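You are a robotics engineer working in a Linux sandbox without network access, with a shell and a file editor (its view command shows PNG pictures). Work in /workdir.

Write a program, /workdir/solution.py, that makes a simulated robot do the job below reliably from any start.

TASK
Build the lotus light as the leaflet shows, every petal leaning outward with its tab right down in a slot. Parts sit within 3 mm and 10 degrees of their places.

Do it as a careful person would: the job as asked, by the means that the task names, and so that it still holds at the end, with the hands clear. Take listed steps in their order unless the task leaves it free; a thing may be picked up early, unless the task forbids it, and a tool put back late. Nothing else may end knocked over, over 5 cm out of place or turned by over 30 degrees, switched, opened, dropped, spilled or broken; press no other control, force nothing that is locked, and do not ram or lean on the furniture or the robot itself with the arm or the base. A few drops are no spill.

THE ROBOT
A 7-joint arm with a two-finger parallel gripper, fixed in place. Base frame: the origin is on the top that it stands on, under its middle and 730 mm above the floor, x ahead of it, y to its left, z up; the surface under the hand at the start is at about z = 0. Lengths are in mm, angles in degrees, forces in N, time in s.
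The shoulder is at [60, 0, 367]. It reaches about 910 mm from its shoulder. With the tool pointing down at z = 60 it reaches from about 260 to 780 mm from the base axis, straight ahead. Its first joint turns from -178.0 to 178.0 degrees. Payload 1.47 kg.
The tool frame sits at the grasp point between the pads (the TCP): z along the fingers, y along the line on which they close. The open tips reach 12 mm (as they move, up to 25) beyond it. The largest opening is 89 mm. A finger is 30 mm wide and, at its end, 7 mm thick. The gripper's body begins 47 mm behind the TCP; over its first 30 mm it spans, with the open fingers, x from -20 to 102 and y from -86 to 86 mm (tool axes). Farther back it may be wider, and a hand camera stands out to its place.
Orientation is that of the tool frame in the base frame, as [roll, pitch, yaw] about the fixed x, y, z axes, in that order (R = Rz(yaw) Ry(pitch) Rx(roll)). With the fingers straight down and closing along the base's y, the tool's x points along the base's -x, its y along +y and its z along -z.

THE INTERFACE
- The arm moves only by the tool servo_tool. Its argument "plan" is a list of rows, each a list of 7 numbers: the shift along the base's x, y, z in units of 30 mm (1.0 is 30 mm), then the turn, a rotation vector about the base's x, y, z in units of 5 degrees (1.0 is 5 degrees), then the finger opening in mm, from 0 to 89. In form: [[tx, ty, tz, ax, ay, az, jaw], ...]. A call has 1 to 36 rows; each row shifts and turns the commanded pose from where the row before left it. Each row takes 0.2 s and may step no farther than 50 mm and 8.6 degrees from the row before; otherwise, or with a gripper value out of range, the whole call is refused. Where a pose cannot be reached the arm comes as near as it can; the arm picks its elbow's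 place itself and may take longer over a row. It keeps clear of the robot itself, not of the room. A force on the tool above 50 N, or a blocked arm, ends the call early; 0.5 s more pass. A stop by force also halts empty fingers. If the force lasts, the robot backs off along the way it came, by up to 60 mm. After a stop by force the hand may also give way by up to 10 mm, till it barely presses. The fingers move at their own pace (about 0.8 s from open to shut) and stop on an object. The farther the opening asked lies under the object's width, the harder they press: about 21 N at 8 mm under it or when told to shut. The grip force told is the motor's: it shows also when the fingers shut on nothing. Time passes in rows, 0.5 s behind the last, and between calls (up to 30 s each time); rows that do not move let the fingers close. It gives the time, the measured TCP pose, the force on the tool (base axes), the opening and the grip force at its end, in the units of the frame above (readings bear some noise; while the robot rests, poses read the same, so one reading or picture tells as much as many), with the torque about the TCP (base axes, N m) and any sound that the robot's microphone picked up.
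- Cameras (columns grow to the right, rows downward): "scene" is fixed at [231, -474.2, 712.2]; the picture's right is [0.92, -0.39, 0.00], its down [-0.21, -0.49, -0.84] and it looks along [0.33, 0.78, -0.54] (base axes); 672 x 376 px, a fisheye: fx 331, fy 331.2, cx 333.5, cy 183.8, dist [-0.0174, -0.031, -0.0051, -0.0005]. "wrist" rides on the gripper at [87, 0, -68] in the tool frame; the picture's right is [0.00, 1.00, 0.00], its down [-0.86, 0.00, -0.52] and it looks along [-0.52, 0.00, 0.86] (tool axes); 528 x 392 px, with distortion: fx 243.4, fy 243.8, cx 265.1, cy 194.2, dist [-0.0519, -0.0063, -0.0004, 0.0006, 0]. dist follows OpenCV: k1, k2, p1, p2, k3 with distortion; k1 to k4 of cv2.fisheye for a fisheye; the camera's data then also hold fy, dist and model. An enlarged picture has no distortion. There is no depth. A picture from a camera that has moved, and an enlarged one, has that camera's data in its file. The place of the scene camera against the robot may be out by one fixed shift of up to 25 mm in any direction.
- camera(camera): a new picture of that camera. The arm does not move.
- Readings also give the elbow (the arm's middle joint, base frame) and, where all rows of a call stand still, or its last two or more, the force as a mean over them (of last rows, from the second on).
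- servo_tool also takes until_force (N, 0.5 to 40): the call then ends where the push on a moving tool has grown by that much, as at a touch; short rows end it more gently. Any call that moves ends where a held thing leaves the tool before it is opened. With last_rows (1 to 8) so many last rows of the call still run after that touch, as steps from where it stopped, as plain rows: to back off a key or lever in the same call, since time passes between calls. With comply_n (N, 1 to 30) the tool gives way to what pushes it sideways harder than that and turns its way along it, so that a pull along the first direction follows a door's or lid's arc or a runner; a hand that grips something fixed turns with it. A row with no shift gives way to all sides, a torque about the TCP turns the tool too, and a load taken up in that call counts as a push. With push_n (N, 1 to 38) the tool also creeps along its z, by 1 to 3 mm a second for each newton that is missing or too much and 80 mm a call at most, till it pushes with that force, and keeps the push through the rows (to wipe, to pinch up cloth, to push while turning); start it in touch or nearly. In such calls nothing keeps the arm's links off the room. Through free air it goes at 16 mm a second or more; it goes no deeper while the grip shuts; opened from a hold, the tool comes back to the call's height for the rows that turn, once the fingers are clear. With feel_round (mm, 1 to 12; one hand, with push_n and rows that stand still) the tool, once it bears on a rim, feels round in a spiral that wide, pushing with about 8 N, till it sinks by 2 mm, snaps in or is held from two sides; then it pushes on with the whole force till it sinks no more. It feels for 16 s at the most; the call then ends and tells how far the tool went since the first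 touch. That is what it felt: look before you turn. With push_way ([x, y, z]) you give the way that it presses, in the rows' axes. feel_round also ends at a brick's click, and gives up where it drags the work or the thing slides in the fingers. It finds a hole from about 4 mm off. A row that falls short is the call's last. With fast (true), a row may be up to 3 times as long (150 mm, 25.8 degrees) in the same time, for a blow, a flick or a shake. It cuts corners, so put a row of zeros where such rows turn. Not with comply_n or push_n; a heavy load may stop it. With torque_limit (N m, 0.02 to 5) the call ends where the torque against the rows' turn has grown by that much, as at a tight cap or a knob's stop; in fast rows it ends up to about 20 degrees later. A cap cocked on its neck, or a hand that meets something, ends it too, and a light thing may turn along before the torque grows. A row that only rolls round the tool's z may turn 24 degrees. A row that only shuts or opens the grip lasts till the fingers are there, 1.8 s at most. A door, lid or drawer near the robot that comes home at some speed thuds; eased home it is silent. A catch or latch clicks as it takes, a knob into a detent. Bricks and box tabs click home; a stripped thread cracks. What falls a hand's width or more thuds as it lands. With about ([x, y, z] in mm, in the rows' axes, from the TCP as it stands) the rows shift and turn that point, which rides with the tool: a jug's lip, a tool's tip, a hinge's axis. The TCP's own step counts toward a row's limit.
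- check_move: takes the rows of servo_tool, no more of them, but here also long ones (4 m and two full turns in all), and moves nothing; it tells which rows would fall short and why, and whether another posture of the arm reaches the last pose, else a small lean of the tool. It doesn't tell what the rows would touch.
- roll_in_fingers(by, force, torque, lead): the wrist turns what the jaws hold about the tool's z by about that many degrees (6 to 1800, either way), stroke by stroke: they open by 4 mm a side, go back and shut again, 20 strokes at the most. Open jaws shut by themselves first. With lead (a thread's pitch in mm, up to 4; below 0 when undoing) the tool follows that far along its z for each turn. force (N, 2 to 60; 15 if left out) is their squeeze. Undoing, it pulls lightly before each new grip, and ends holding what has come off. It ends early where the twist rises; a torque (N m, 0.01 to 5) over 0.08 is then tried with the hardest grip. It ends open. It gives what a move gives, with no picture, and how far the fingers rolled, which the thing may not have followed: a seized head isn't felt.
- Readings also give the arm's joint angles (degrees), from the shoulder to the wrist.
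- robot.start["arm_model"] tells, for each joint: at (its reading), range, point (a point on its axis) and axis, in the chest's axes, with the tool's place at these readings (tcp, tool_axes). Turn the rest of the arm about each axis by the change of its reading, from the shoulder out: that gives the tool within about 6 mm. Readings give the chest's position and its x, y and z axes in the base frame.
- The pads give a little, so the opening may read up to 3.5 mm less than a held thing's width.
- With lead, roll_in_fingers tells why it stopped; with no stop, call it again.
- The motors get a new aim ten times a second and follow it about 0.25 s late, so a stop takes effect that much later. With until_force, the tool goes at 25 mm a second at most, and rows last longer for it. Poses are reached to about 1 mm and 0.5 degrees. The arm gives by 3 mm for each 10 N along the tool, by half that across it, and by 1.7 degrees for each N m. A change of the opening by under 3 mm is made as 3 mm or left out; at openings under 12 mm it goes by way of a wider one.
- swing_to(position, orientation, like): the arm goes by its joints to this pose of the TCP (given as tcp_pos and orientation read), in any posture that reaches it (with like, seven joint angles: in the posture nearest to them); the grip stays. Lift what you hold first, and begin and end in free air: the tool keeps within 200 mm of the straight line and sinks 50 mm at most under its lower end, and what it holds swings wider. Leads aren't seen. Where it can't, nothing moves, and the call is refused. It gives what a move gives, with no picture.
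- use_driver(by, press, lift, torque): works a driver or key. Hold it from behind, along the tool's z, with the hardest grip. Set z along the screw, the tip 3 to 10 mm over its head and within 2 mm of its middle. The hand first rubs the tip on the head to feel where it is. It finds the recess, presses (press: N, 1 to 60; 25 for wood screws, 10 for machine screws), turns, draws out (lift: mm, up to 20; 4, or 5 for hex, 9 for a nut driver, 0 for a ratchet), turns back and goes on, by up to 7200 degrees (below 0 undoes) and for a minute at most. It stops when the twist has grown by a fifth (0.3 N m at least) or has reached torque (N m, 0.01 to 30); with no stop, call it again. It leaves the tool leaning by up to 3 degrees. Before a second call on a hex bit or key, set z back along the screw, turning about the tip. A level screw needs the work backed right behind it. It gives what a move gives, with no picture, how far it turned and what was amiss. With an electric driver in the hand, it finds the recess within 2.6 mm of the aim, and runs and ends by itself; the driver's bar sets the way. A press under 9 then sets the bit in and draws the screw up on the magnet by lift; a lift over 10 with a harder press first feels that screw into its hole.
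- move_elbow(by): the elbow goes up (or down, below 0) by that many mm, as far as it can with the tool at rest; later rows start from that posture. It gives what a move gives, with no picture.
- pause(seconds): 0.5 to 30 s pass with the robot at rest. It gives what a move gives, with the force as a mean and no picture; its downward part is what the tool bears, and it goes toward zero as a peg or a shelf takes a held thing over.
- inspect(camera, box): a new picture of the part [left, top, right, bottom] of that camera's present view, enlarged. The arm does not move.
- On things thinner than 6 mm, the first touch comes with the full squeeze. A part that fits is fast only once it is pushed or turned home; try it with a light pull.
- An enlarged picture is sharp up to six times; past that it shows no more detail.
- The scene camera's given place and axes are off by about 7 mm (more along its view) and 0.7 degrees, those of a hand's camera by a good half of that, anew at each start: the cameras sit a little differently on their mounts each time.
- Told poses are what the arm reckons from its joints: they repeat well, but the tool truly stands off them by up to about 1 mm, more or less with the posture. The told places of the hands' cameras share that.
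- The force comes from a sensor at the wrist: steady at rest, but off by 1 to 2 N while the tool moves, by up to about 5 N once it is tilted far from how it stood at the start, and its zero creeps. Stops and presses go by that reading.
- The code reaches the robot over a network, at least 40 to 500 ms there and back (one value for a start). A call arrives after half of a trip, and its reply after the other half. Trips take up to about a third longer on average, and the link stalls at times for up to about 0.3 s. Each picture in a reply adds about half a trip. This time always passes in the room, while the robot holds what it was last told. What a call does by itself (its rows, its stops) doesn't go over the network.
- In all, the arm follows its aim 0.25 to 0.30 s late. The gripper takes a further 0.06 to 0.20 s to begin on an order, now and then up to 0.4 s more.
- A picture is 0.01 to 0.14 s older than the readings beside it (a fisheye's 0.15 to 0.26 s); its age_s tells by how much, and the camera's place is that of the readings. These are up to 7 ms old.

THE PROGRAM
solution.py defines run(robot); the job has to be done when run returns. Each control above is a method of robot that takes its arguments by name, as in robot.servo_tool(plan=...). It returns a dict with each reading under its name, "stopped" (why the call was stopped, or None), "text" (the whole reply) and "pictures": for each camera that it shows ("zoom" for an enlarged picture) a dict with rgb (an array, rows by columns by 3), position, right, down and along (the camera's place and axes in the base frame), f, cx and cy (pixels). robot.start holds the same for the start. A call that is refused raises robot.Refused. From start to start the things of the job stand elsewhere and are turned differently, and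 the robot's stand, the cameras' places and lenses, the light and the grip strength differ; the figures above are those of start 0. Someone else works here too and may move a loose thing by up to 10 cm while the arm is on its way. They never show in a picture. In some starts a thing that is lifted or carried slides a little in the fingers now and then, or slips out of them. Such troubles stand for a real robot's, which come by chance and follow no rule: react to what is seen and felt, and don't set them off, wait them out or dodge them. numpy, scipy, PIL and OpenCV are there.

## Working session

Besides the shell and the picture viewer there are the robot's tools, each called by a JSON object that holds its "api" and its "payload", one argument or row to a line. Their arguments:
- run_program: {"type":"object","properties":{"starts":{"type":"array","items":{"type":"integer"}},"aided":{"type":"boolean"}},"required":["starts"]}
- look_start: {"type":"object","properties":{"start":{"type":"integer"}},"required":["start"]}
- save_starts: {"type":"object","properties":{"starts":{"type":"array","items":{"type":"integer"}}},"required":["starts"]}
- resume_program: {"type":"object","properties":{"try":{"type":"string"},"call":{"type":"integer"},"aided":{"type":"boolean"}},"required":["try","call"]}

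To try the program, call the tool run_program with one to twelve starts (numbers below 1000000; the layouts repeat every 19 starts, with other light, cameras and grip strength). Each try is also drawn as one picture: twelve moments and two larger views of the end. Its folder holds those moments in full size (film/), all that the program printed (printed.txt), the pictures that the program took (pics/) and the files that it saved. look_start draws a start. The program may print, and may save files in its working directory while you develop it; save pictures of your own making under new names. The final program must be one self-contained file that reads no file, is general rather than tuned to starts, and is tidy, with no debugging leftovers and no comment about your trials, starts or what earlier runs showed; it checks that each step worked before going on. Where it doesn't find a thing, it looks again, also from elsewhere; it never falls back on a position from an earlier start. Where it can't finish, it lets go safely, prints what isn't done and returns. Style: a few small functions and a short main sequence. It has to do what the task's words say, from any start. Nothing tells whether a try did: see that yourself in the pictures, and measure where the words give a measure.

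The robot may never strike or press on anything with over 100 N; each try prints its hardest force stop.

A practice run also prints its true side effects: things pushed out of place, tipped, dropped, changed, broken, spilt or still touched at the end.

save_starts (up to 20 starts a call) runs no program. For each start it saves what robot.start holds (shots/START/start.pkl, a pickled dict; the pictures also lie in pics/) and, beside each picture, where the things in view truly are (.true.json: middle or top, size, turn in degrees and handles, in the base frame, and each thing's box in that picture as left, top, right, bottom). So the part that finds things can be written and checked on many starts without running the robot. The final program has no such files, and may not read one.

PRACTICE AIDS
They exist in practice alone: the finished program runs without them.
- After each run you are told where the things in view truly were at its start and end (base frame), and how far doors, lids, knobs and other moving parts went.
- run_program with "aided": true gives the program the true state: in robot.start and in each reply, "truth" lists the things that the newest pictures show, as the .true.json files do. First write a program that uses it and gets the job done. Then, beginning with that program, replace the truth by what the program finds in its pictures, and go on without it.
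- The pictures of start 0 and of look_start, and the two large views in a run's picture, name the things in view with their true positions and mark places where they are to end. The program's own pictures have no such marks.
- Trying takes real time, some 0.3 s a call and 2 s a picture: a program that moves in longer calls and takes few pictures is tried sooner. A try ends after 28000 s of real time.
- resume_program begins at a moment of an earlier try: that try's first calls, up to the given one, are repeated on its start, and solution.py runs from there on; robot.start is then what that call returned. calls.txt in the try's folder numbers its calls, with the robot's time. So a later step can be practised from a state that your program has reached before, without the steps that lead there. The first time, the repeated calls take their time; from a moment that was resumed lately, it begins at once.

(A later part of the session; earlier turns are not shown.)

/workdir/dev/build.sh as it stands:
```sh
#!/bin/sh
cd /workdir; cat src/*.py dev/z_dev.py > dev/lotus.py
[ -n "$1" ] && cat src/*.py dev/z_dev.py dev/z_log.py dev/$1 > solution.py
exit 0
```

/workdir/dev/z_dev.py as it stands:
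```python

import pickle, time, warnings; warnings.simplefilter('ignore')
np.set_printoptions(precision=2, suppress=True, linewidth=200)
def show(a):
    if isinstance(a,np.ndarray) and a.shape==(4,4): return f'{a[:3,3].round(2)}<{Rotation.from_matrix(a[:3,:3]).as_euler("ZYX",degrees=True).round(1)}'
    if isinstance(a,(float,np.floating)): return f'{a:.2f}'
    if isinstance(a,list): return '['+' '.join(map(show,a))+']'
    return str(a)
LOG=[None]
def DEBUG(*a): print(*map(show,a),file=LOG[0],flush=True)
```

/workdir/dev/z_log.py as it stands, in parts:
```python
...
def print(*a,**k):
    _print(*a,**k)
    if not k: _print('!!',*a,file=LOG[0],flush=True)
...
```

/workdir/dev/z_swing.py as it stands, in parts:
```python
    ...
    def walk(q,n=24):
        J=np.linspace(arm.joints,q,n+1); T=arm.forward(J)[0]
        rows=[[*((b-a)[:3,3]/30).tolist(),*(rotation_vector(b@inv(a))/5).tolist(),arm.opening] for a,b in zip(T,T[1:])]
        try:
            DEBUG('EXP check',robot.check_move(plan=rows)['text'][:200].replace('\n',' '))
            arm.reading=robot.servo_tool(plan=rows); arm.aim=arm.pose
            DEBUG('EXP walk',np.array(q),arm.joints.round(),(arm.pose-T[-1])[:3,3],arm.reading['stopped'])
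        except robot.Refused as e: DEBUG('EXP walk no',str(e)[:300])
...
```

```bash
cd /workdir; python - <<'EOF'
import ast, collections, re
src=open('solution.py').read()
t=ast.parse(src)
# unused locals
for f in ast.walk(t):
    if isinstance(f,(ast.FunctionDef,)):
        st=collections.Counter(); ld=collections.Counter()
        for n in ast.walk(f):
            if isinstance(n,ast.Name):
                (st if isinstance(n.ctx,ast.Store) else ld)[n.id]+=1
        for a in f.args.args:
            if a.arg!='self' and not ld[a.arg]: print('unused arg',f.name,a.arg)
        for k in st:
            if not ld[k] and k!='_': print('unused local',f.name,k)
# unused top-level / methods / attributes
names=set()
for n in ast.walk(t):
    if isinstance(n,(ast.FunctionDef,ast.ClassDef)): names.add(n.name)
    if isinstance(n,ast.Attribute) and isinstance(n.ctx,ast.Store): names.add(n.attr)
    if isinstance(n,ast.alias): names.add(n.asname or n.name)
for n in t.body:
    if isinstance(n,ast.Assign):
        for m in ast.walk(n):
            if isinstance(m,ast.Name) and isinstance(m.ctx,ast.Store): names.add(m.id)
for k in sorted(names):
    if len(re.findall(r'\b'+re.escape(k)+r'\b',src))<2: print('once only',k)
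print([ (f.name,f.end_lineno-f.lineno+1) for f in ast.walk(t) if isinstance(f,ast.FunctionDef) and f.end_lineno-f.lineno>28])
EOF
grep -n -B3 -A3 '^# -----' solution.py | head -80; cp solution.py dev/solution_clean_v1.py; md5sum solution.py
```

```text
once only run
[('refine', 40), ('detect', 40), ('plans', 34)]
20-inv, norm = np.linalg.inv, np.linalg.norm
21-
22-
23:# ---------------------------------------------------------------- geometry
24-
25-def pose(position=(0, 0, 0), rotation=np.eye(3)):
26-    position, rotation = np.asarray(position, float), np.asarray(rotation, float)
--
93-    return pose(np.multiply.outer(height, (0, 0, 1))) @ T
94-
95-
96:# ---------------------------------------------------------------- models of the parts
97-
98-# A place to grip a part: the jaws close along the frame's y, from the opening to the width.
99-Hold = namedtuple('Hold', 'frame width opening cost')
--
324-                [('white', placed(SLOPE @ shift(163), block(326, 420, -1, 0, 0.2)))])
325-
326-
327:# ---------------------------------------------------------------- pictures and model matching
328-
329-REACHES = (4, 3, 2, 1.2, 0.8, 0.6)  # how far from the outline an edge is sought, round by round
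330-
--
496-    return start @ pose(shape.centre) @ twist(x) @ pose(-shape.centre), quality
497-
498-
499:# ---------------------------------------------------------------- the arm and the room
500-
501-DOWN = turn('y', 180)
502-HOVER = 190  # from this height on, the hand and its load clear all parts
--
781-    return np.degrees(np.arccos(np.clip(-hand[2, 2], -1, 1)))
782-
783-
784:# ---------------------------------------------------------------- looking
785-
786-class Bench:
787-    """What is known of the workplace, and the looks that keep it up to date.
--
1136-    return found
1137-
1138-
1139:# ---------------------------------------------------------------- choosing a grasp
1140-
1141-PAD_SPOTS = grid((-12, -8.5, -5, 0, 6), (3, 4.5, 6, 9))
1142-
--
1268-            yield path
1269-
1270-
1271:# ---------------------------------------------------------------- the steps of the job
1272-
1273-def find(bench, part):
1274-    """Looks for all loose parts of a kind, first where the kit keeps them, then all over the table."""
cdb33e171f775a7b95818c33f8c46bf5  solution.py
```

{"api": "run_program", "payload": {
  "starts": [63,64,65,66,67,68,69,70,71,72,73,74]
}}

```text
start 63: the program ran to its end; ended at 698 s after 546 calls; force stops 0; side effects: none; picture: runs/043_start63/film.png
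truly, at the start (base frame, mm): electric tea light middle [450.0, -116.0, 25.0], turned -98.0 degrees; pink lotus petal middle [180.0, 312.0, 10.0], turned 147.0 degrees; pink lotus petal middle [314.0, 297.0, 40.0], turned -90.0 degrees; pink lotus petal middle [404.0, 297.0, 40.0], turned -90.0 degrees; pink lotus petal middle [269.0, 187.0, 40.0], turned -90.0 degrees; pink lotus petal middle [359.0, 187.0, 40.0], turned -90.0 degrees; white lotus petal middle [224.0, -390.0, 45.0], turned -90.0 degrees; white lotus petal middle [314.0, -390.0, 45.0], turned -90.0 degrees; white lotus petal middle [404.0, -390.0, 45.0], turned -90.0 degrees; white lotus petal middle [269.0, -290.0, 45.0], turned -90.0 degrees; white lotus petal middle [359.0, -290.0, 45.0], turned -90.0 degrees; lotus base middle [289.0, -50.0, 16.0], turned -90.0 degrees; lotus project board middle [324.0, -50.0, 11.0], turned -90.0 degrees; lotus leaflet middle [596.0, -53.0, 133.0], turned -91.0 degrees
truly, at the end (base frame, mm): electric tea light middle [287.0, -51.0, 37.0], turned -112.0 degrees; pink lotus petal middle [211.0, -49.0, 44.0], turned 178.0 degrees; pink lotus petal middle [350.0, -9.0, 44.0], turned 34.0 degrees; pink lotus petal middle [266.0, 21.0, 44.0], turned 106.0 degrees; pink lotus petal middle [347.0, -98.0, 44.0], turned -38.0 degrees; pink lotus petal middle [261.0, -123.0, 44.0], turned -110.0 degrees; white lotus petal middle [330.0, -53.0, 49.0], turned -2.0 degrees; white lotus petal middle [302.0, -11.0, 49.0], turned 70.0 degrees; white lotus petal middle [253.0, -25.0, 49.0], turned 142.0 degrees; white lotus petal middle [299.0, -93.0, 49.0], turned -74.0 degrees; white lotus petal middle [251.0, -75.0, 49.0], turned -146.0 degrees; lotus base middle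 [287.0, -51.0, 16.0], turned -92.0 degrees; lotus project board middle [324.0, -52.0, 11.0], turned -90.0 degrees; lotus leaflet middle [596.0, -53.0, 133.0], turned -91.0 degrees
Looking again: the white petal has left the fingers.
The lotus light is built.

start 64: the program ran to its end; ended at 831 s after 518 calls; force stops 0; side effects: none; picture: runs/043_start64/film.png
truly, at the start (base frame, mm): electric tea light middle [408.0, -151.0, 25.0], turned 72.0 degrees; pink lotus petal middle [173.0, 356.0, 14.0], turned 23.0 degrees; pink lotus petal middle [314.0, 347.0, 40.0], turned -90.0 degrees; pink lotus petal middle [404.0, 347.0, 40.0], turned -90.0 degrees; pink lotus petal middle [269.0, 237.0, 40.0], turned -90.0 degrees; pink lotus petal middle [359.0, 237.0, 40.0], turned -90.0 degrees; white lotus petal middle [224.0, -340.0, 45.0], turned -90.0 degrees; white lotus petal middle [314.0, -340.0, 45.0], turned -90.0 degrees; white lotus petal middle [469.0, -326.0, 10.0], turned 14.0 degrees; white lotus petal middle [269.0, -240.0, 45.0], turned -90.0 degrees; white lotus petal middle [359.0, -240.0, 45.0], turned -90.0 degrees; lotus leaflet middle [597.0, -32.0, 133.0], turned -92.0 degrees; lotus project board middle [324.0, 0.0, 11.0], turned -90.0 degrees; lotus base middle [289.0, 0.0, 16.0], turned -90.0 degrees
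truly, at the end (base frame, mm): electric tea light middle [288.0, 1.0, 37.0], turned 72.0 degrees; pink lotus petal middle [213.0, 1.0, 44.0], turned 180.0 degrees; pink lotus petal middle [350.0, 45.0, 44.0], turned 36.0 degrees; pink lotus petal middle [265.0, 73.0, 44.0], turned 108.0 degrees; pink lotus petal middle [350.0, -44.0, 44.0], turned -36.0 degrees; pink lotus petal middle [265.0, -72.0, 44.0], turned -108.0 degrees; white lotus petal middle [331.0, 0.0, 49.0], turned 0.0 degrees; white lotus petal middle [302.0, 41.0, 49.0], turned 72.0 degrees; white lotus petal middle [254.0, 26.0, 49.0], turned 144.0 degrees; white lotus petal middle [302.0, -40.0, 49.0], turned -72.0 degrees; white lotus petal middle [254.0, -25.0, 49.0], turned -144.0 degrees; lotus base middle [289.0, 1.0, 16.0], turned -90.0 degrees; lotus project board middle [324.0, 0.0, 11.0], turned -90.0 degrees; lotus leaflet middle [597.0, -32.0, 133.0], turned -92.0 degrees
The lotus light is built.

start 65: the program ran to its end; ended at 894 s after 601 calls; force stops 0; side effects: none; picture: runs/043_start65/film.png
truly, at the start (base frame, mm): electric tea light middle [455.0, 83.0, 25.0], turned 92.0 degrees; pink lotus petal middle [157.0, 519.0, 7.0], turned 80.0 degrees; pink lotus petal middle [314.0, 497.0, 40.0], turned -90.0 degrees; pink lotus petal middle [404.0, 497.0, 40.0], turned -90.0 degrees; pink lotus petal middle [276.0, 402.0, 22.0], turned 30.0 degrees; pink lotus petal middle [359.0, 387.0, 40.0], turned -90.0 degrees; white lotus petal middle [224.0, -190.0, 45.0], turned -90.0 degrees; white lotus petal middle [314.0, -190.0, 45.0], turned -90.0 degrees; white lotus petal middle [404.0, -190.0, 45.0], turned -90.0 degrees; white lotus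 petal middle [269.0, -90.0, 45.0], turned -90.0 degrees; white lotus petal middle [359.0, -90.0, 45.0], turned -90.0 degrees; lotus leaflet middle [595.0, 156.0, 133.0], turned -90.0 degrees; lotus project board middle [324.0, 150.0, 11.0], turned -90.0 degrees; lotus base middle [289.0, 150.0, 16.0], turned -90.0 degrees
truly, at the end (base frame, mm): electric tea light middle [288.0, 151.0, 37.0], turned 81.0 degrees; pink lotus petal middle [212.0, 151.0, 44.0], turned -180.0 degrees; pink lotus petal middle [349.0, 107.0, 44.0], turned -36.0 degrees; pink lotus petal middle [264.0, 79.0, 44.0], turned -108.0 degrees; pink lotus petal middle [349.0, 196.0, 44.0], turned 36.0 degrees; pink lotus petal middle [264.0, 223.0, 44.0], turned 108.0 degrees; white lotus petal middle [331.0, 151.0, 49.0], turned 0.0 degrees; white lotus petal middle [301.0, 110.0, 49.0], turned -72.0 degrees; white lotus petal middle [253.0, 126.0, 49.0], turned -144.0 degrees; white lotus petal middle [301.0, 192.0, 49.0], turned 72.0 degrees; white lotus petal middle [253.0, 177.0, 49.0], turned 144.0 degrees; lotus base middle [288.0, 151.0, 16.0], turned -90.0 degrees; lotus project board middle [324.0, 150.0, 11.0], turned -90.0 degrees
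Looking again: the white petal has left the fingers.
Looking again: the white petal has left the fingers.
The lotus light is built.

start 66: the program ran to its end; ended at 664 s after 509 calls; force stops 0; side effects: none; picture: runs/043_start66/film.png
truly, at the start (base frame, mm): electric tea light middle [440.0, -120.0, 25.0], turned -164.0 degrees; pink lotus petal middle [224.0, 247.0, 40.0], turned -90.0 degrees; pink lotus petal middle [314.0, 247.0, 40.0], turned -90.0 degrees; pink lotus petal middle [404.0, 247.0, 40.0], turned -90.0 degrees; pink lotus petal middle [269.0, 137.0, 40.0], turned -90.0 degrees; pink lotus petal middle [359.0, 137.0, 40.0], turned -90.0 degrees; white lotus petal middle [314.0, -440.0, 45.0], turned -90.0 degrees; white lotus petal middle [404.0, -440.0, 45.0], turned -90.0 degrees; white lotus petal middle [269.0, -340.0, 45.0], turned -90.0 degrees; white lotus petal middle [359.0, -340.0, 45.0], turned -90.0 degrees; lotus leaflet middle [589.0, -100.0, 133.0], turned -90.0 degrees; lotus project board middle [324.0, -100.0, 11.0], turned -90.0 degrees; lotus base middle [289.0, -100.0, 16.0], turned -90.0 degrees
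truly, at the end (base frame, mm): electric tea light middle [290.0, -102.0, 37.0], turned -156.0 degrees; pink lotus petal middle [351.0, -146.0, 44.0], turned -36.0 degrees; pink lotus petal middle [267.0, -174.0, 44.0], turned -108.0 degrees; pink lotus petal middle [214.0, -102.0, 44.0], turned -180.0 degrees; pink lotus petal middle [351.0, -57.0, 44.0], turned 36.0 degrees; pink lotus petal middle [266.0, -29.0, 44.0], turned 108.0 degrees; white lotus petal middle [333.0, -101.0, 49.0], turned 0.0 degrees; white lotus petal middle [303.0, -61.0, 49.0], turned 72.0 degrees; white lotus petal middle [256.0, -77.0, 50.0], turned 144.0 degrees; white lotus petal middle [303.0, -142.0, 49.0], turned -72.0 degrees; white lotus petal middle [255.0, -127.0, 49.0], turned -144.0 degrees; lotus base middle [290.0, -101.0, 16.0], turned -90.0 degrees; lotus project board middle [324.0, -100.0, 11.0], turned -90.0 degrees; lotus leaflet middle [589.0, -100.0, 133.0], turned -90.0 degrees
The lotus light is built.

start 67: the program ran to its end; ended at 869 s after 638 calls; force stops 0; side effects: none; picture: runs/043_start67/film.png
truly, at the start (base frame, mm): electric tea light middle [424.0, -468.0, 25.0], turned 98.0 degrees; pink lotus petal middle [209.0, 21.0, 22.0], turned 122.0 degrees; pink lotus petal middle [314.0, -3.0, 40.0], turned -90.0 degrees; pink lotus petal middle [404.0, -3.0, 40.0], turned -90.0 degrees; pink lotus petal middle [269.0, -113.0, 40.0], turned -90.0 degrees; pink lotus petal middle [359.0, -113.0, 40.0], turned -90.0 degrees; white lotus petal middle [224.0, -690.0, 45.0], turned -90.0 degrees; white lotus petal middle [314.0, -690.0, 45.0], turned -90.0 degrees; white lotus petal middle [404.0, -690.0, 45.0],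 turned -90.0 degrees; white lotus petal middle [269.0, -590.0, 45.0], turned -90.0 degrees; white lotus petal middle [359.0, -590.0, 45.0], turned -90.0 degrees; lotus leaflet middle [603.0, -311.0, 133.0], turned -90.0 degrees; lotus project board middle [324.0, -350.0, 11.0], turned -90.0 degrees; lotus base middle [289.0, -350.0, 16.0], turned -90.0 degrees
truly, at the end (base frame, mm): electric tea light middle [291.0, -349.0, 37.0], turned 96.0 degrees; pink lotus petal middle [266.0, -277.0, 44.0], turned 109.0 degrees; pink lotus petal middle [351.0, -303.0, 44.0], turned 37.0 degrees; pink lotus petal middle [352.0, -392.0, 44.0], turned -35.0 degrees; pink lotus petal middle [268.0, -421.0, 44.0], turned -107.0 degrees; pink lotus petal middle [214.0, -350.0, 44.0], turned -179.0 degrees; white lotus petal middle [304.0, -388.0, 50.0], turned -71.0 degrees; white lotus petal middle [332.0, -348.0, 50.0], turned 1.0 degrees; white lotus petal middle [257.0, -374.0, 50.0], turned -143.0 degrees; white lotus petal middle [255.0, -324.0, 49.0], turned 145.0 degrees; white lotus petal middle [303.0, -309.0, 50.0], turned 73.0 degrees; lotus base middle [290.0, -349.0, 16.0], turned -89.0 degrees; lotus project board middle [324.0, -350.0, 11.0], turned -90.0 degrees
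Looking again: the pink petal has left the fingers.
Looking again: the fingers met something on the way to the pink petal.
Looking again: the fingers met something on the way to the pink petal.
Looking again: the fingers met something on the way to the pink petal.
The lotus light is built.

start 68: the program ran to its end; ended at 757 s after 584 calls; force stops 0; side effects: none; picture: runs/043_start68/film.png
truly, at the start (base frame, mm): electric tea light middle [447.0, -187.0, 25.0], turned 169.0 degrees; pink lotus petal middle [224.0, 197.0, 40.0], turned -90.0 degrees; pink lotus petal middle [314.0, 197.0, 40.0], turned -90.0 degrees; pink lotus petal middle [483.0, 211.0, 8.0], turned 77.0 degrees; pink lotus petal middle [269.0, 87.0, 40.0], turned -90.0 degrees; pink lotus petal middle [359.0, 87.0, 40.0], turned -90.0 degrees; white lotus petal middle [224.0, -490.0, 45.0], turned -90.0 degrees; white lotus petal middle [314.0, -490.0, 45.0], turned -90.0 degrees; white lotus petal middle [459.0, -443.0, 10.0], turned 88.0 degrees; white lotus petal middle [269.0, -390.0, 45.0], turned -90.0 degrees; white lotus petal middle [359.0, -390.0, 45.0], turned -90.0 degrees; lotus base middle [289.0, -150.0, 16.0], turned -90.0 degrees; lotus project board middle [324.0, -150.0, 11.0], turned -90.0 degrees; lotus leaflet middle [596.0, -134.0, 133.0], turned -90.0 degrees
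truly, at the end (base frame, mm): electric tea light middle [287.0, -149.0, 37.0], turned 171.0 degrees; pink lotus petal middle [348.0, -193.0, 44.0], turned -36.0 degrees; pink lotus petal middle [263.0, -221.0, 44.0], turned -108.0 degrees; pink lotus petal middle [211.0, -149.0, 44.0], turned 180.0 degrees; pink lotus petal middle [348.0, -104.0, 44.0], turned 36.0 degrees; pink lotus petal middle [263.0, -77.0, 44.0], turned 108.0 degrees; white lotus petal middle [330.0, -149.0, 49.0], turned 0.0 degrees; white lotus petal middle [300.0, -108.0, 49.0], turned 72.0 degrees; white lotus petal middle [253.0, -124.0, 50.0], turned 144.0 degrees; white lotus petal middle [300.0, -190.0, 49.0], turned -72.0 degrees; white lotus petal middle [252.0, -174.0, 49.0], turned -144.0 degrees; lotus base middle [287.0, -149.0, 16.0], turned -90.0 degrees; lotus project board middle [324.0, -150.0, 11.0], turned -90.0 degrees; lotus leaflet middle [604.0, -134.0, 133.0], turned -90.0 degrees
Looking again: the fingers met something on the way to the white petal.
The lotus light is built.

start 69: the program ran to its end; ended at 856 s after 533 calls; force stops 0; side effects: none; picture: runs/043_start69/film.png
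truly, at the start (base frame, mm): electric tea light middle [441.0, 116.0, 25.0], turned -45.0 degrees; pink lotus petal middle [-16.0, 333.0, 40.0], turned -45.0 degrees; pink lotus petal middle [44.0, 422.0, 22.0], turned 117.0 degrees; pink lotus petal middle [139.0, 477.0, 12.0], turned -131.0 degrees; pink lotus petal middle [93.0, 287.0, 40.0], turned -45.0 degrees; pink lotus petal middle [157.0, 351.0, 40.0], turned -45.0 degrees; white lotus petal middle [469.0, -153.0, 45.0], turned -45.0 degrees; white lotus petal middle [533.0, -89.0, 45.0], turned -45.0 degrees; white lotus petal middle [691.0, 56.0, 4.0], turned 31.0 degrees; white lotus petal middle [431.0, -50.0, 45.0], turned -45.0 degrees; white lotus petal middle [494.0, 13.0, 45.0], turned -45.0 degrees; lotus leaflet middle [487.0, 346.0, 133.0], turned -45.0 degrees; lotus project board middle [300.0, 158.0, 11.0], turned -45.0 degrees; lotus base middle [275.0, 134.0, 16.0], turned -45.0 degrees
truly, at the end (base frame, mm): electric tea light middle [273.0, 134.0, 37.0], turned -59.0 degrees; pink lotus petal middle [349.0, 146.0, 44.0], turned 9.0 degrees; pink lotus petal middle [286.0, 209.0, 44.0], turned 81.0 degrees; pink lotus petal middle [220.0, 81.0, 44.0], turned -135.0 degrees; pink lotus petal middle [308.0, 66.0, 44.0], turned -63.0 degrees; pink lotus petal middle [206.0, 169.0, 44.0], turned 153.0 degrees; white lotus petal middle [311.0, 115.0, 50.0], turned -27.0 degrees; white lotus petal middle [266.0, 92.0, 49.0], turned -99.0 degrees; white lotus petal middle [231.0, 128.0, 49.0], turned -172.0 degrees; white lotus petal middle [304.0, 164.0, 49.0], turned 45.0 degrees; white lotus petal middle [255.0, 173.0, 49.0], turned 117.0 degrees; lotus base middle [274.0, 134.0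, 16.0], turned -45.0 degrees; lotus project board middle [300.0, 158.0, 11.0], turned -45.0 degrees; lotus leaflet middle [487.0, 346.0, 133.0], turned -45.0 degrees
The lotus light is built.

start 70: the program ran to its end; ended at 811 s after 537 calls; force stops 0; side effects: none; picture: runs/043_start70/film.png
truly, at the start (base frame, mm): electric tea light middle [425.0, -230.0, 25.0], turned -65.0 degrees; pink lotus petal middle [224.0, 197.0, 40.0], turned -90.0 degrees; pink lotus petal middle [314.0, 197.0, 40.0], turned -90.0 degrees; pink lotus petal middle [446.0, 196.0, 18.0], turned 135.0 degrees; pink lotus petal middle [269.0, 87.0, 40.0], turned -90.0 degrees; pink lotus petal middle [359.0, 87.0, 40.0], turned -90.0 degrees; white lotus petal middle [224.0, -490.0, 45.0], turned -90.0 degrees; white lotus petal middle [314.0, -490.0, 45.0], turned -90.0 degrees; white lotus petal middle [404.0, -490.0, 45.0], turned -90.0 degrees; white lotus petal middle [269.0, -390.0, 45.0], turned -90.0 degrees; white lotus petal middle [359.0, -390.0, 45.0], turned -90.0 degrees; lotus leaflet middle [597.0, -137.0, 133.0], turned -92.0 degrees; lotus project board middle [324.0, -150.0, 11.0], turned -90.0 degrees; lotus base middle [289.0, -150.0, 16.0], turned -90.0 degrees
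truly, at the end (base frame, mm): electric tea light middle [288.0, -152.0, 37.0], turned -52.0 degrees; pink lotus petal middle [350.0, -196.0, 44.0], turned -36.0 degrees; pink lotus petal middle [265.0, -224.0, 44.0], turned -108.0 degrees; pink lotus petal middle [213.0, -152.0, 44.0], turned 180.0 degrees; pink lotus petal middle [350.0, -107.0, 44.0], turned 36.0 degrees; pink lotus petal middle [265.0, -79.0, 44.0], turned 108.0 degrees; white lotus petal middle [331.0, -152.0, 49.0], turned 0.0 degrees; white lotus petal middle [302.0, -111.0, 49.0], turned 72.0 degrees; white lotus petal middle [254.0, -126.0, 49.0], turned 144.0 degrees; white lotus petal middle [302.0, -192.0, 49.0], turned -72.0 degrees; white lotus petal middle [254.0, -176.0, 49.0], turned -144.0 degrees; lotus base middle [288.0, -152.0, 16.0], turned -90.0 degrees; lotus project board middle [324.0, -150.0, 11.0], turned -90.0 degrees; lotus leaflet middle [597.0, -137.0, 133.0], turned -92.0 degrees
The lotus light is built.

start 71: the program ran to its end; ended at 836 s after 555 calls; force stops 0; side effects: none; picture: runs/043_start71/film.png
truly, at the start (base frame, mm): electric tea light middle [418.0, -193.0, 25.0], turned 158.0 degrees; pink lotus petal middle [224.0, 197.0, 40.0], turned -90.0 degrees; pink lotus petal middle [314.0, 197.0, 40.0], turned -90.0 degrees; pink lotus petal middle [467.0, 205.0, 10.0], turned 111.0 degrees; pink lotus petal middle [269.0, 87.0, 40.0], turned -90.0 degrees; pink lotus petal middle [359.0, 87.0, 40.0], turned -90.0 degrees; white lotus petal middle [224.0, -490.0, 45.0], turned -90.0 degrees; white lotus petal middle [314.0, -490.0, 45.0], turned -90.0 degrees; white lotus petal middle [404.0, -490.0, 45.0],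 turned -90.0 degrees; white lotus petal middle [269.0, -390.0, 45.0], turned -90.0 degrees; white lotus petal middle [359.0, -390.0, 45.0], turned -90.0 degrees; lotus leaflet middle [598.0, -122.0, 133.0], turned -88.0 degrees; lotus project board middle [324.0, -150.0, 11.0], turned -90.0 degrees; lotus base middle [289.0, -150.0, 16.0], turned -90.0 degrees
truly, at the end (base frame, mm): electric tea light middle [289.0, -150.0, 37.0], turned 166.0 degrees; pink lotus petal middle [213.0, -150.0, 44.0], turned -180.0 degrees; pink lotus petal middle [351.0, -105.0, 44.0], turned 36.0 degrees; pink lotus petal middle [266.0, -78.0, 44.0], turned 108.0 degrees; pink lotus petal middle [351.0, -194.0, 44.0], turned -36.0 degrees; pink lotus petal middle [266.0, -222.0, 44.0], turned -108.0 degrees; white lotus petal middle [332.0, -150.0, 49.0], turned 1.0 degrees; white lotus petal middle [303.0, -109.0, 49.0], turned 72.0 degrees; white lotus petal middle [254.0, -125.0, 49.0], turned 144.0 degrees; white lotus petal middle [303.0, -190.0, 49.0], turned -72.0 degrees; white lotus petal middle [254.0, -175.0, 49.0], turned -144.0 degrees; lotus base middle [289.0, -150.0, 16.0], turned -90.0 degrees; lotus project board middle [324.0, -150.0, 11.0], turned -90.0 degrees; lotus leaflet middle [598.0, -122.0, 133.0], turned -88.0 degrees
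Looking again: the pink petal has left the fingers.
The lotus light is built.

start 72: the program ran to its end; ended at 796 s after 534 calls; force stops 0; side effects: none; picture: runs/043_start72/film.png
truly, at the start (base frame, mm): electric tea light middle [415.0, -145.0, 25.0], turned 139.0 degrees; pink lotus petal middle [224.0, 247.0, 40.0], turned -90.0 degrees; pink lotus petal middle [314.0, 247.0, 40.0], turned -90.0 degrees; pink lotus petal middle [404.0, 247.0, 40.0], turned -90.0 degrees; pink lotus petal middle [269.0, 137.0, 40.0], turned -90.0 degrees; pink lotus petal middle [359.0, 137.0, 40.0], turned -90.0 degrees; white lotus petal middle [314.0, -440.0, 45.0], turned -90.0 degrees; white lotus petal middle [404.0, -440.0, 45.0], turned -90.0 degrees; white lotus petal middle [269.0, -340.0, 45.0], turned -90.0 degrees; white lotus petal middle [359.0, -340.0, 45.0], turned -90.0 degrees; lotus leaflet middle [597.0, -93.0, 133.0], turned -91.0 degrees; lotus project board middle [324.0, -100.0, 11.0], turned -90.0 degrees; lotus base middle [289.0, -100.0, 16.0], turned -90.0 degrees
truly, at the end (base frame, mm): electric tea light middle [289.0, -102.0, 37.0], turned 153.0 degrees; pink lotus petal middle [351.0, -147.0, 44.0], turned -36.0 degrees; pink lotus petal middle [266.0, -175.0, 44.0], turned -108.0 degrees; pink lotus petal middle [213.0, -103.0, 44.0], turned -180.0 degrees; pink lotus petal middle [351.0, -58.0, 44.0], turned 36.0 degrees; pink lotus petal middle [265.0, -30.0, 44.0], turned 108.0 degrees; white lotus petal middle [332.0, -102.0, 49.0], turned 0.0 degrees; white lotus petal middle [303.0, -62.0, 49.0], turned 72.0 degrees; white lotus petal middle [255.0, -78.0, 49.0], turned 144.0 degrees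; white lotus petal middle [302.0, -142.0, 50.0], turned -72.0 degrees; white lotus petal middle [254.0, -128.0, 49.0], turned -144.0 degrees; lotus base middle [289.0, -102.0, 16.0], turned -90.0 degrees; lotus project board middle [324.0, -100.0, 11.0], turned -90.0 degrees; lotus leaflet middle [597.0, -93.0, 133.0], turned -91.0 degrees
The lotus light is built.

start 73: the program ran to its end; ended at 646 s after 509 calls; force stops 0; side effects: none; picture: runs/043_start73/film.png
truly, at the start (base frame, mm): electric tea light middle [450.0, -67.0, 25.0], turned -7.0 degrees; pink lotus petal middle [224.0, 347.0, 40.0], turned -90.0 degrees; pink lotus petal middle [321.0, 326.0, 18.0], turned 85.0 degrees; pink lotus petal middle [404.0, 347.0, 40.0], turned -90.0 degrees; pink lotus petal middle [269.0, 237.0, 40.0], turned -90.0 degrees; pink lotus petal middle [359.0, 237.0, 40.0], turned -90.0 degrees; white lotus petal middle [140.0, -318.0, 6.0], turned 168.0 degrees; white lotus petal middle [314.0, -340.0, 45.0], turned -90.0 degrees; white lotus petal middle [404.0, -340.0, 45.0], turned -90.0 degrees; white lotus petal middle [269.0, -240.0, 45.0], turned -90.0 degrees; white lotus petal middle [359.0, -240.0, 45.0], turned -90.0 degrees; lotus base middle [289.0, 0.0, 16.0], turned -90.0 degrees; lotus project board middle [324.0, 0.0, 11.0], turned -90.0 degrees
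truly, at the end (base frame, mm): electric tea light middle [288.0, -2.0, 37.0], turned 9.0 degrees; pink lotus petal middle [350.0, -46.0, 44.0], turned -36.0 degrees; pink lotus petal middle [212.0, -2.0, 44.0], turned -180.0 degrees; pink lotus petal middle [265.0, 70.0, 44.0], turned 108.0 degrees; pink lotus petal middle [349.0, 43.0, 44.0], turned 36.0 degrees; pink lotus petal middle [265.0, -74.0, 44.0], turned -108.0 degrees; white lotus petal middle [253.0, 23.0, 49.0], turned 144.0 degrees; white lotus petal middle [302.0, -42.0, 50.0], turned -71.0 degrees; white lotus petal middle [254.0, -27.0, 49.0], turned -144.0 degrees; white lotus petal middle [331.0, -1.0, 49.0], turned 0.0 degrees; white lotus petal middle [301.0, 39.0, 49.0], turned 72.0 degrees; lotus base middle [288.0, -2.0, 16.0], turned -90.0 degrees; lotus project board middle [324.0, 0.0, 11.0], turned -90.0 degrees; lotus leaflet middle [601.0, 5.0, 133.0], turned -89.0 degrees
The lotus light is built.

start 74: the program ran to its end; ended at 687 s after 556 calls; force stops 0; side effects: none; picture: runs/043_start74/film.png
truly, at the start (base frame, mm): electric tea light middle [406.0, -157.0, 25.0], turned -91.0 degrees; pink lotus petal middle [224.0, 247.0, 40.0], turned -90.0 degrees; pink lotus petal middle [310.0, 241.0, 21.0], turned 60.0 degrees; pink lotus petal middle [450.0, 283.0, 14.0], turned -155.0 degrees; pink lotus petal middle [269.0, 137.0, 40.0], turned -90.0 degrees; pink lotus petal middle [359.0, 137.0, 40.0], turned -90.0 degrees; white lotus petal middle [224.0, -440.0, 45.0], turned -90.0 degrees; white lotus petal middle [314.0, -440.0, 45.0], turned -90.0 degrees; white lotus petal middle [404.0, -440.0, 45.0], turned -90.0 degrees; white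 lotus petal middle [269.0, -340.0, 45.0], turned -90.0 degrees; white lotus petal middle [359.0, -340.0, 45.0], turned -90.0 degrees; lotus leaflet middle [597.0, -133.0, 133.0], turned -89.0 degrees; lotus project board middle [324.0, -100.0, 11.0], turned -90.0 degrees; lotus base middle [289.0, -100.0, 16.0], turned -90.0 degrees
truly, at the end (base frame, mm): electric tea light middle [289.0, -100.0, 37.0], turned -79.0 degrees; pink lotus petal middle [351.0, -145.0, 44.0], turned -36.0 degrees; pink lotus petal middle [266.0, -28.0, 44.0], turned 108.0 degrees; pink lotus petal middle [214.0, -100.0, 44.0], turned 180.0 degrees; pink lotus petal middle [351.0, -56.0, 44.0], turned 36.0 degrees; pink lotus petal middle [266.0, -172.0, 44.0], turned -108.0 degrees; white lotus petal middle [332.0, -100.0, 49.0], turned 0.0 degrees; white lotus petal middle [303.0, -60.0, 49.0], turned 72.0 degrees; white lotus petal middle [255.0, -76.0, 49.0], turned 144.0 degrees; white lotus petal middle [302.0, -140.0, 50.0], turned -72.0 degrees; white lotus petal middle [255.0, -126.0, 49.0], turned -144.0 degrees; lotus base middle [289.0, -100.0, 16.0], turned -90.0 degrees; lotus project board middle [324.0, -100.0, 11.0], turned -90.0 degrees; lotus leaflet middle [597.0, -133.0, 133.0], turned -89.0 degrees
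Looking again: the pink petal has left the fingers.
The lotus light is built.
```

```bash
cd /workdir; ls runs/043_start68 runs/043_start68/film; cat runs/043_start68/printed.txt; head -c 1500 runs/043_start68/calls.txt; grep -n -i "force\|stop" runs/043_start68/calls.txt | head -5
```

```text
runs/043_start68:
calls.txt
film
film.png
pics
printed.txt
solution.py

runs/043_start68/film:
00_0s.png
01_24s.png
02_69s.png
03_92s.png
04_142s.png
05_176s.png
06_247s.png
07_308s.png
08_430s.png
09_531s.png
10_691s.png
11_757s.png
Looking again: the fingers met something on the way to the white petal.
The lotus light is built.
1 1.6 s servo_tool
2 3.7 s swing_to
3 5.9 s swing_to
4 5.9 s inspect
5 8.1 s swing_to
6 9.4 s swing_to
7 9.5 s inspect
8 12.2 s swing_to
9 12.3 s inspect
10 15.1 s swing_to
11 15.2 s inspect
12 18.0 s swing_to
13 18.1 s inspect
14 20.0 s swing_to
15 21.7 s swing_to
16 23.5 s swing_to
17 25.2 s swing_to
18 25.3 s inspect
19 27.8 s swing_to
20 29.0 s swing_to
21 29.1 s inspect
22 30.8 s swing_to
23 32.5 s swing_to
24 34.2 s swing_to
25 35.9 s swing_to
26 36.0 s inspect
27 38.4 s swing_to
28 40.7 s swing_to
29 43.1 s swing_to
30 45.5 s swing_to
31 45.6 s inspect
32 47.9 s swing_to
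33 49.8 s swing_to
34 51.6 s swing_to
35 53.5 s swing_to
36 53.6 s inspect
37 55.4 s swing_to
38 55.5 s inspect
39 57.6 s swing_to
40 57.6 s inspect
41 68.7 s swing_to
42 70.7 s swing_to
43 70.8 s check_move
44 72.0 s servo_tool
45 72.0 s inspect
46 73.3 s servo_tool
47 73.4 s inspect
48 74.8 s pause
49 77.2 s servo_tool
50 78.4 s servo_tool
51 79.5 s pause
52 80.5 s pause
53 82.5 s servo_tool
54 83.8 s pause
55 84.6 s servo_tool
56 84.7 s inspect
57 85.2 s check_move
58 86.1 s servo_tool
59 88.1 s servo_tool
60 88.2 s inspect
61 88.7 s inspect
62 89.6 s servo_tool
63 90.8 s pause
64 90.9 s inspect
65 92.3 s servo_tool
66 92.4 s inspect
67 94.1 s servo_tool
68 94.2 s inspect
69 95.5 s servo_tool
70 95.6 s inspect
71 96.7 s servo_tool
72 98.1 s servo_tool
73 98.4 s inspect
74 99.7 s servo_tool
75 102.3 s swing_to
76 104.7 s swing_to
77 104.8 s inspect
78 107.2 s swing_to
79 107.3 s inspect
80 109.0 s sw
```

View /workdir/runs/043_start68/film.png

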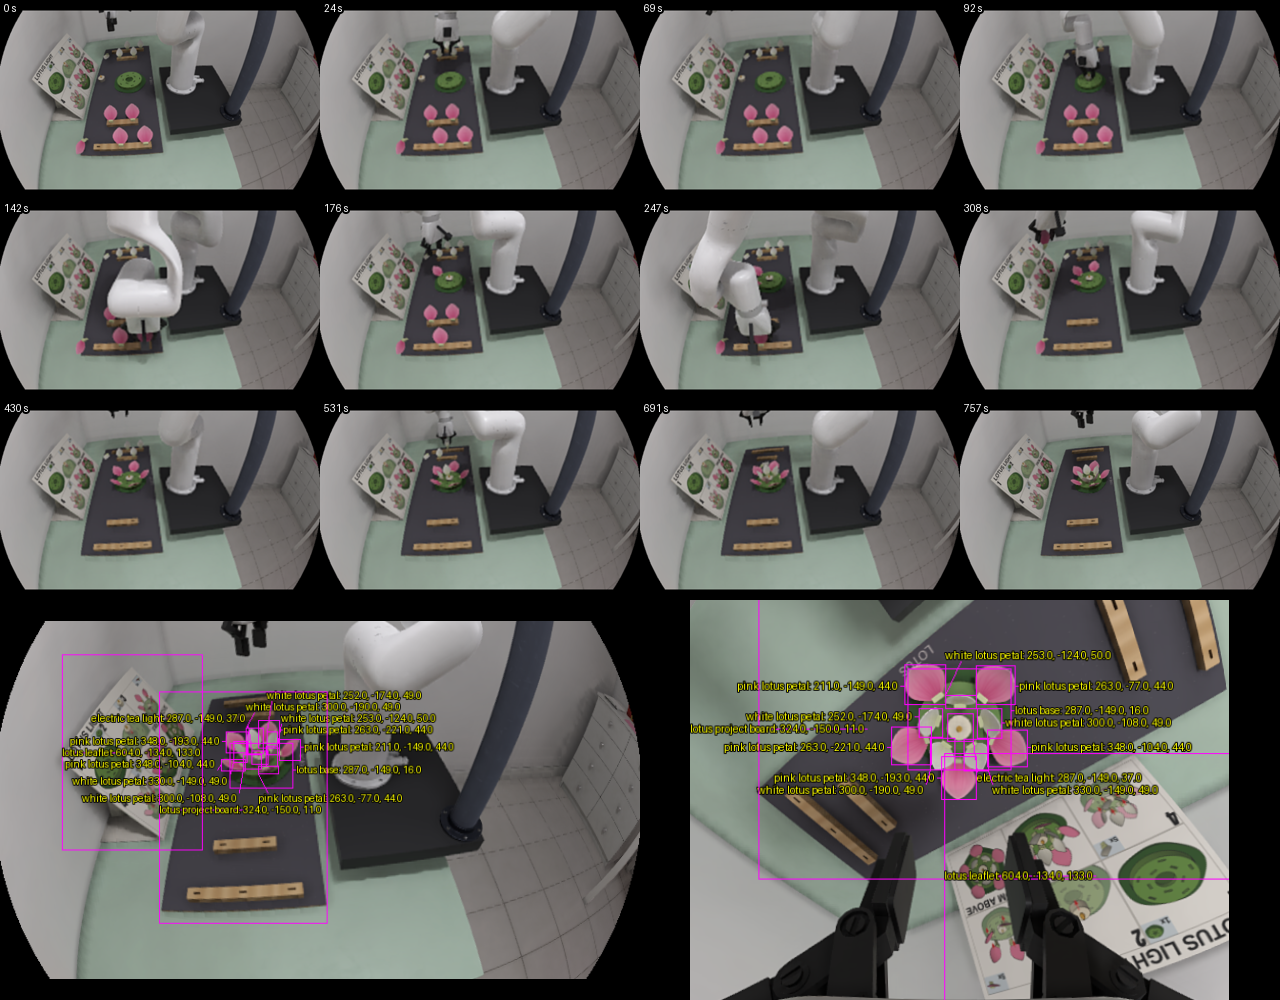

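```bash
cd /workdir; python - <<'EOF'
import cv2, glob, numpy as np
fs=sorted(glob.glob('runs/043_start68/film/*.png'))
ims=[cv2.imread(f,0).astype(np.float32) for f in fs]
print(ims[0].shape)
for f,im in zip(fs,ims):
    h,w=im.shape
    box=(slice(int(h*.3),int(h*.58)),slice(int(w*.11),int(w*.22)))
    print(f, cv2.phaseCorrelate(ims[0][box].copy(),im[box].copy()))
EOF
ls runs/043_start68/pics | head -400 | tr '\n' ' ' | cut -c1-600; cat dev/z_log.py | head -60; cat dev/z_full.py; cat dev/res.sh
```

```text
(400, 640)
runs/043_start68/film/00_0s.png ((0.0, 0.0), 1.0)
runs/043_start68/film/01_24s.png ((0.0014938349833926168, 0.0930920851314525), 1.0698864903714922)
runs/043_start68/film/02_69s.png ((0.004232773771356335, 0.09572555178023379), 1.0685562202224026)
runs/043_start68/film/03_92s.png ((0.002779355599052735, 0.09816761716617606), 1.0707648541088457)
runs/043_start68/film/04_142s.png ((0.027239314626584132, 0.07279711722318183), 1.064057433605194)
runs/043_start68/film/05_176s.png ((0.011967976283763448, 0.08785742771678429), 1.066837712349715)
runs/043_start68/film/06_247s.png ((-0.257533535275023, 0.13832288982871432), 0.4305579139126672)
runs/043_start68/film/07_308s.png ((-7.659841218554675e-05, 0.09209028099757433), 1.0661849816640219)
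runs/043_start68/film/08_430s.png ((0.0054983288390033636, 0.08753647646272356), 1.0636057359200937)
runs/043_start68/film/09_531s.png ((0.001831673513642329, 0.08468097239512673), 1.0688132251854296)
runs/043_start68/film/10_691s.png ((-1.5282017460915398, 0.6456597380343823), 0.5592872268623776)
runs/043_start68/film/11_757s.png ((-1.709823048208257, 0.5326322542167006), 1.056280795733134)
000_scene.json 000_scene.png 000_wrist.json 000_wrist.png 005_zoom.json 005_zoom.png 008_zoom.json 008_zoom.png 011_zoom.json 011_zoom.png 013_zoom.json 013_zoom.png 016_zoom.json 016_zoom.png 022_zoom.json 022_zoom.png 026_zoom.json 026_zoom.png 032_zoom.json 032_zoom.png 038_zoom.json 038_zoom.png 045_zoom.json 045_zoom.png 047_zoom.json 047_zoom.png 049_zoom.json 049_zoom.png 055_zoom.json 055_zoom.png 057_zoom.json 057_zoom.png 068_zoom.json 068_zoom.png 073_zoom.json 073_zoom.png 074_zoom.json 074_zoom.png 077_zoom.json 077_zoom.png 080_zoom.json 080_zoom.png 082_zoom.json 082_zoom.png 08
LOG[0]=open('log.txt','w')
_print=print
def print(*a,**k):
    _print(*a,**k)
    if not k: _print('!!',*a,file=LOG[0],flush=True)
_photo=Bench.photo; _n=[0]
def photo(self,point,radius):
    v=_photo(self,point,radius); _n[0]+=1
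    pickle.dump(dict(rgb=np.uint8(v.rgb),hand=v.hand,width=v.width,told=v.told,f=v.f,middle=v.middle,mount=self.eye.mount,grey=self.eye.grey,base=self.base,board=self.board,point=point,held=self.held and (self.held[0].name,self.held[1]),things=[(p.name,T) for p,T in self.things()],t=self.arm.reading['t']),open(f'v{_n[0]:03d}.pkl','wb')); DEBUG('photo',_n[0],self.arm.reading['t'],v.hand)
    return v
Bench.photo=photo
_swing=Arm.swing
def swing(self,q):
    q0=self.joints; ok=_swing(self,q); e=np.abs(self.joints-q)[[1,3,4,5,6]].max()
    if not ok or e>12 or self.reading['stopped']: DEBUG('SWING',ok,q.round(),q0.round(),self.joints.round(),self.reading['stopped'])
    return ok
Arm.swing=swing
_move=Arm.move
def move(self,T,*a,**k):
    ok=_move(self,T,*a,**k); e=norm((self.pose-T)[:3,3]); s=self.reading['stopped']
    if s or e>2: DEBUG('  move',self.reading['t'],'short by',(self.pose-T)[:3,3],(s or '')[:70],[l[:150] for l in self.reading['text'].split('\n') if 'reach' in l or 'short' in l])
    return ok
Arm.move=move
_cr=Arm.can_reach
def can_reach(self,*T):
    ok=_cr(self,*T); DEBUG('  reach',len(T),ok,self.joints.round()); return ok
Arm.can_reach=can_reach
_glide=Arm.glide
def glide(self,a,b):
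    if self.reading['finger_force']>0.8 and self.opening>22 and sys._getframe(1).f_code.co_name=='travel':
        P=self.forward(np.linspace(a,b,20))[0]; DEBUG('  leg',a.round(),b.round(),'z',P[:,2,3].min().round(),P[:,2,3].max().round(),'lean',round(max(map(lean,P))),'len',norm(np.diff(P[:,:3,3],axis=0),axis=1).sum().round(),norm((P[0]-P[-1])[:3,3]).round())
    _glide(self,a,b)
Arm.glide=glide
import sys
_fw=Bench.find_workplace
def fw(b):
    _fw(b); DEBUG('base',b.base,'board',b.board,'leaflet',inv(b.board)@b.leaflet,'mount',b.eye.mount,'grey',b.eye.grey)
    pickle.dump(dict(base=b.base,board=b.board,leaflet=b.leaflet,start={k:v for k,v in b.arm.robot.start.items()}),open('state.pkl','wb'))
Bench.find_workplace=fw
#!/bin/sh
for r in "$@"; do for d in /workdir/runs/$r*; do echo "== $(basename $d): picks $(grep -c PICK $d/log.txt) laydowns $(grep -c '^lay' $d/log.txt) rigid $(grep '  home' $d/log.txt | awk '$NF>12' | wc -l) drops $(grep -c DROP $d/log.txt) t $(grep '^photo' $d/log.txt | tail -1 | cut -d' ' -f3)"; grep -n "!!\|SWING True\|blocked\|would meet\|DROP" $d/log.txt | cut -c1-150 | sed 's/Looking again: //'; done; done
```

```bash
cd /workdir; sh dev/build.sh z_full.py; cat dev/f.sh; cat dev/v.py
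```

```text
#!/bin/sh
# f.sh RUN from to [extra grep -v]
echo "== $1"; grep -n "" /workdir/runs/$1/log.txt | grep -v "survey\|detect\|SWING False\|  grip${4:+\\|$4}" | awk -F: -v a=$2 -v b=$3 '$1>=a && $1<=b' | sed 's/; the commanded pose is//; s/the force on the tool changed by as much as was aske/force/; s/ \[\]$//; s/  */ /g' | cut -c1-170
from vis import *
run=sys.argv[1]; ids=[]
for a in sys.argv[2].split(','):
    a=a.split('-'); ids+=range(int(a[0]),int(a[-1])+1)
mode=sys.argv[3] if len(sys.argv)>3 else 'o'; tiles=[]; d0=glob.glob(f'/workdir/runs/{run}*')[0]
for i in ids:
    v=loadv(f'{d0}/v{i:03d}.pkl'); d=v.d
    try: n=pickle.load(open(f'{d0}/v{i+1:03d}.pkl','rb'))
    except Exception: n=d
    if 'r' in mode: tiles.append(label(bgr(v),i))
    if 'o' in mode:
        items=[(NAMES[k],T) for k,T in d['things']]+([(BASE,n['base'])] if n['base'] is not None else [])
        im=draw(v,items); h=n['held'] or d['held']
        if h and d['held']: im=draw(v,[(NAMES[h[0]],v.hand@h[1])],im,min(1,(v.width+1)/NAMES[h[0]].width))
        tiles.append(label(im,i))
    if 'c' in mode: tiles.append(cmap(v))
    if 'f' in mode: tiles.append(np.uint8(255*np.dstack([v.colours['cream'],v.colours['flame'],v.colours['flame']])))
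n=int(sys.argv[4]) if len(sys.argv)>4 else 3
sheet(tiles,n,k=min(1,3.3/n))
```

{"api": "run_program", "payload": {
  "starts": [67,68]
}}

```text
start 67: the program ran to its end; ended at 812 s after 609 calls; force stops 0; side effects: none; picture: runs/044_start67/film.png
truly, at the start (base frame, mm): electric tea light middle [424.0, -468.0, 25.0], turned 98.0 degrees; pink lotus petal middle [209.0, 21.0, 22.0], turned 122.0 degrees; pink lotus petal middle [314.0, -3.0, 40.0], turned -90.0 degrees; pink lotus petal middle [404.0, -3.0, 40.0], turned -90.0 degrees; pink lotus petal middle [269.0, -113.0, 40.0], turned -90.0 degrees; pink lotus petal middle [359.0, -113.0, 40.0], turned -90.0 degrees; white lotus petal middle [224.0, -690.0, 45.0], turned -90.0 degrees; white lotus petal middle [314.0, -690.0, 45.0], turned -90.0 degrees; white lotus petal middle [404.0, -690.0, 45.0], turned -90.0 degrees; white lotus petal middle [269.0, -590.0, 45.0], turned -90.0 degrees; white lotus petal middle [359.0, -590.0, 45.0], turned -90.0 degrees; lotus leaflet middle [603.0, -311.0, 133.0], turned -90.0 degrees; lotus project board middle [324.0, -350.0, 11.0], turned -90.0 degrees; lotus base middle [289.0, -350.0, 16.0], turned -90.0 degrees
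truly, at the end (base frame, mm): electric tea light middle [290.0, -353.0, 37.0], turned 92.0 degrees; pink lotus petal middle [265.0, -282.0, 44.0], turned 110.0 degrees; pink lotus petal middle [269.0, -426.0, 44.0], turned -106.0 degrees; pink lotus petal middle [215.0, -355.0, 44.0], turned -178.0 degrees; pink lotus petal middle [353.0, -396.0, 44.0], turned -34.0 degrees; pink lotus petal middle [350.0, -307.0, 44.0], turned 38.0 degrees; white lotus petal middle [255.0, -329.0, 49.0], turned 146.0 degrees; white lotus petal middle [303.0, -312.0, 49.0], turned 74.0 degrees; white lotus petal middle [256.0, -379.0, 49.0], turned -142.0 degrees; white lotus petal middle [305.0, -394.0, 49.0], turned -70.0 degrees; white lotus petal middle [333.0, -352.0, 49.0], turned 2.0 degrees; lotus base middle [290.0, -353.0, 16.0], turned -88.0 degrees; lotus project board middle [324.0, -350.0, 11.0], turned -90.0 degrees
Looking again: the fingers met something on the way to the pink petal.
Looking again: the fingers met something on the way to the pink petal.
Looking again: the fingers met something on the way to the pink petal.
Looking again: the fingers met something on the way to the pink petal.
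The lotus light is built.

start 68: the program ran to its end; ended at 767 s after 592 calls; force stops 0; side effects: none; picture: runs/044_start68/film.png
truly, at the start (base frame, mm): electric tea light middle [447.0, -187.0, 25.0], turned 169.0 degrees; pink lotus petal middle [224.0, 197.0, 40.0], turned -90.0 degrees; pink lotus petal middle [314.0, 197.0, 40.0], turned -90.0 degrees; pink lotus petal middle [483.0, 211.0, 8.0], turned 77.0 degrees; pink lotus petal middle [269.0, 87.0, 40.0], turned -90.0 degrees; pink lotus petal middle [359.0, 87.0, 40.0], turned -90.0 degrees; white lotus petal middle [224.0, -490.0, 45.0], turned -90.0 degrees; white lotus petal middle [314.0, -490.0, 45.0], turned -90.0 degrees; white lotus petal middle [459.0, -443.0, 10.0], turned 88.0 degrees; white lotus petal middle [269.0, -390.0, 45.0], turned -90.0 degrees; white lotus petal middle [359.0, -390.0, 45.0], turned -90.0 degrees; lotus base middle [289.0, -150.0, 16.0], turned -90.0 degrees; lotus project board middle [324.0, -150.0, 11.0], turned -90.0 degrees; lotus leaflet middle [596.0, -134.0, 133.0], turned -90.0 degrees
truly, at the end (base frame, mm): electric tea light middle [289.0, -151.0, 37.0], turned 162.0 degrees; pink lotus petal middle [350.0, -195.0, 44.0], turned -36.0 degrees; pink lotus petal middle [266.0, -223.0, 44.0], turned -108.0 degrees; pink lotus petal middle [213.0, -151.0, 44.0], turned -180.0 degrees; pink lotus petal middle [350.0, -106.0, 44.0], turned 36.0 degrees; pink lotus petal middle [265.0, -79.0, 44.0], turned 108.0 degrees; white lotus petal middle [331.0, -150.0, 49.0], turned 0.0 degrees; white lotus petal middle [302.0, -110.0, 49.0], turned 72.0 degrees; white lotus petal middle [254.0, -126.0, 50.0], turned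 144.0 degrees; white lotus petal middle [302.0, -191.0, 49.0], turned -72.0 degrees; white lotus petal middle [254.0, -176.0, 49.0], turned -144.0 degrees; lotus base middle [289.0, -151.0, 16.0], turned -90.0 degrees; lotus project board middle [324.0, -151.0, 11.0], turned -90.0 degrees; lotus leaflet middle [602.0, -135.0, 133.0], turned -90.0 degrees
Looking again: the fingers met something on the way to the white petal.
The lotus light is built.
```

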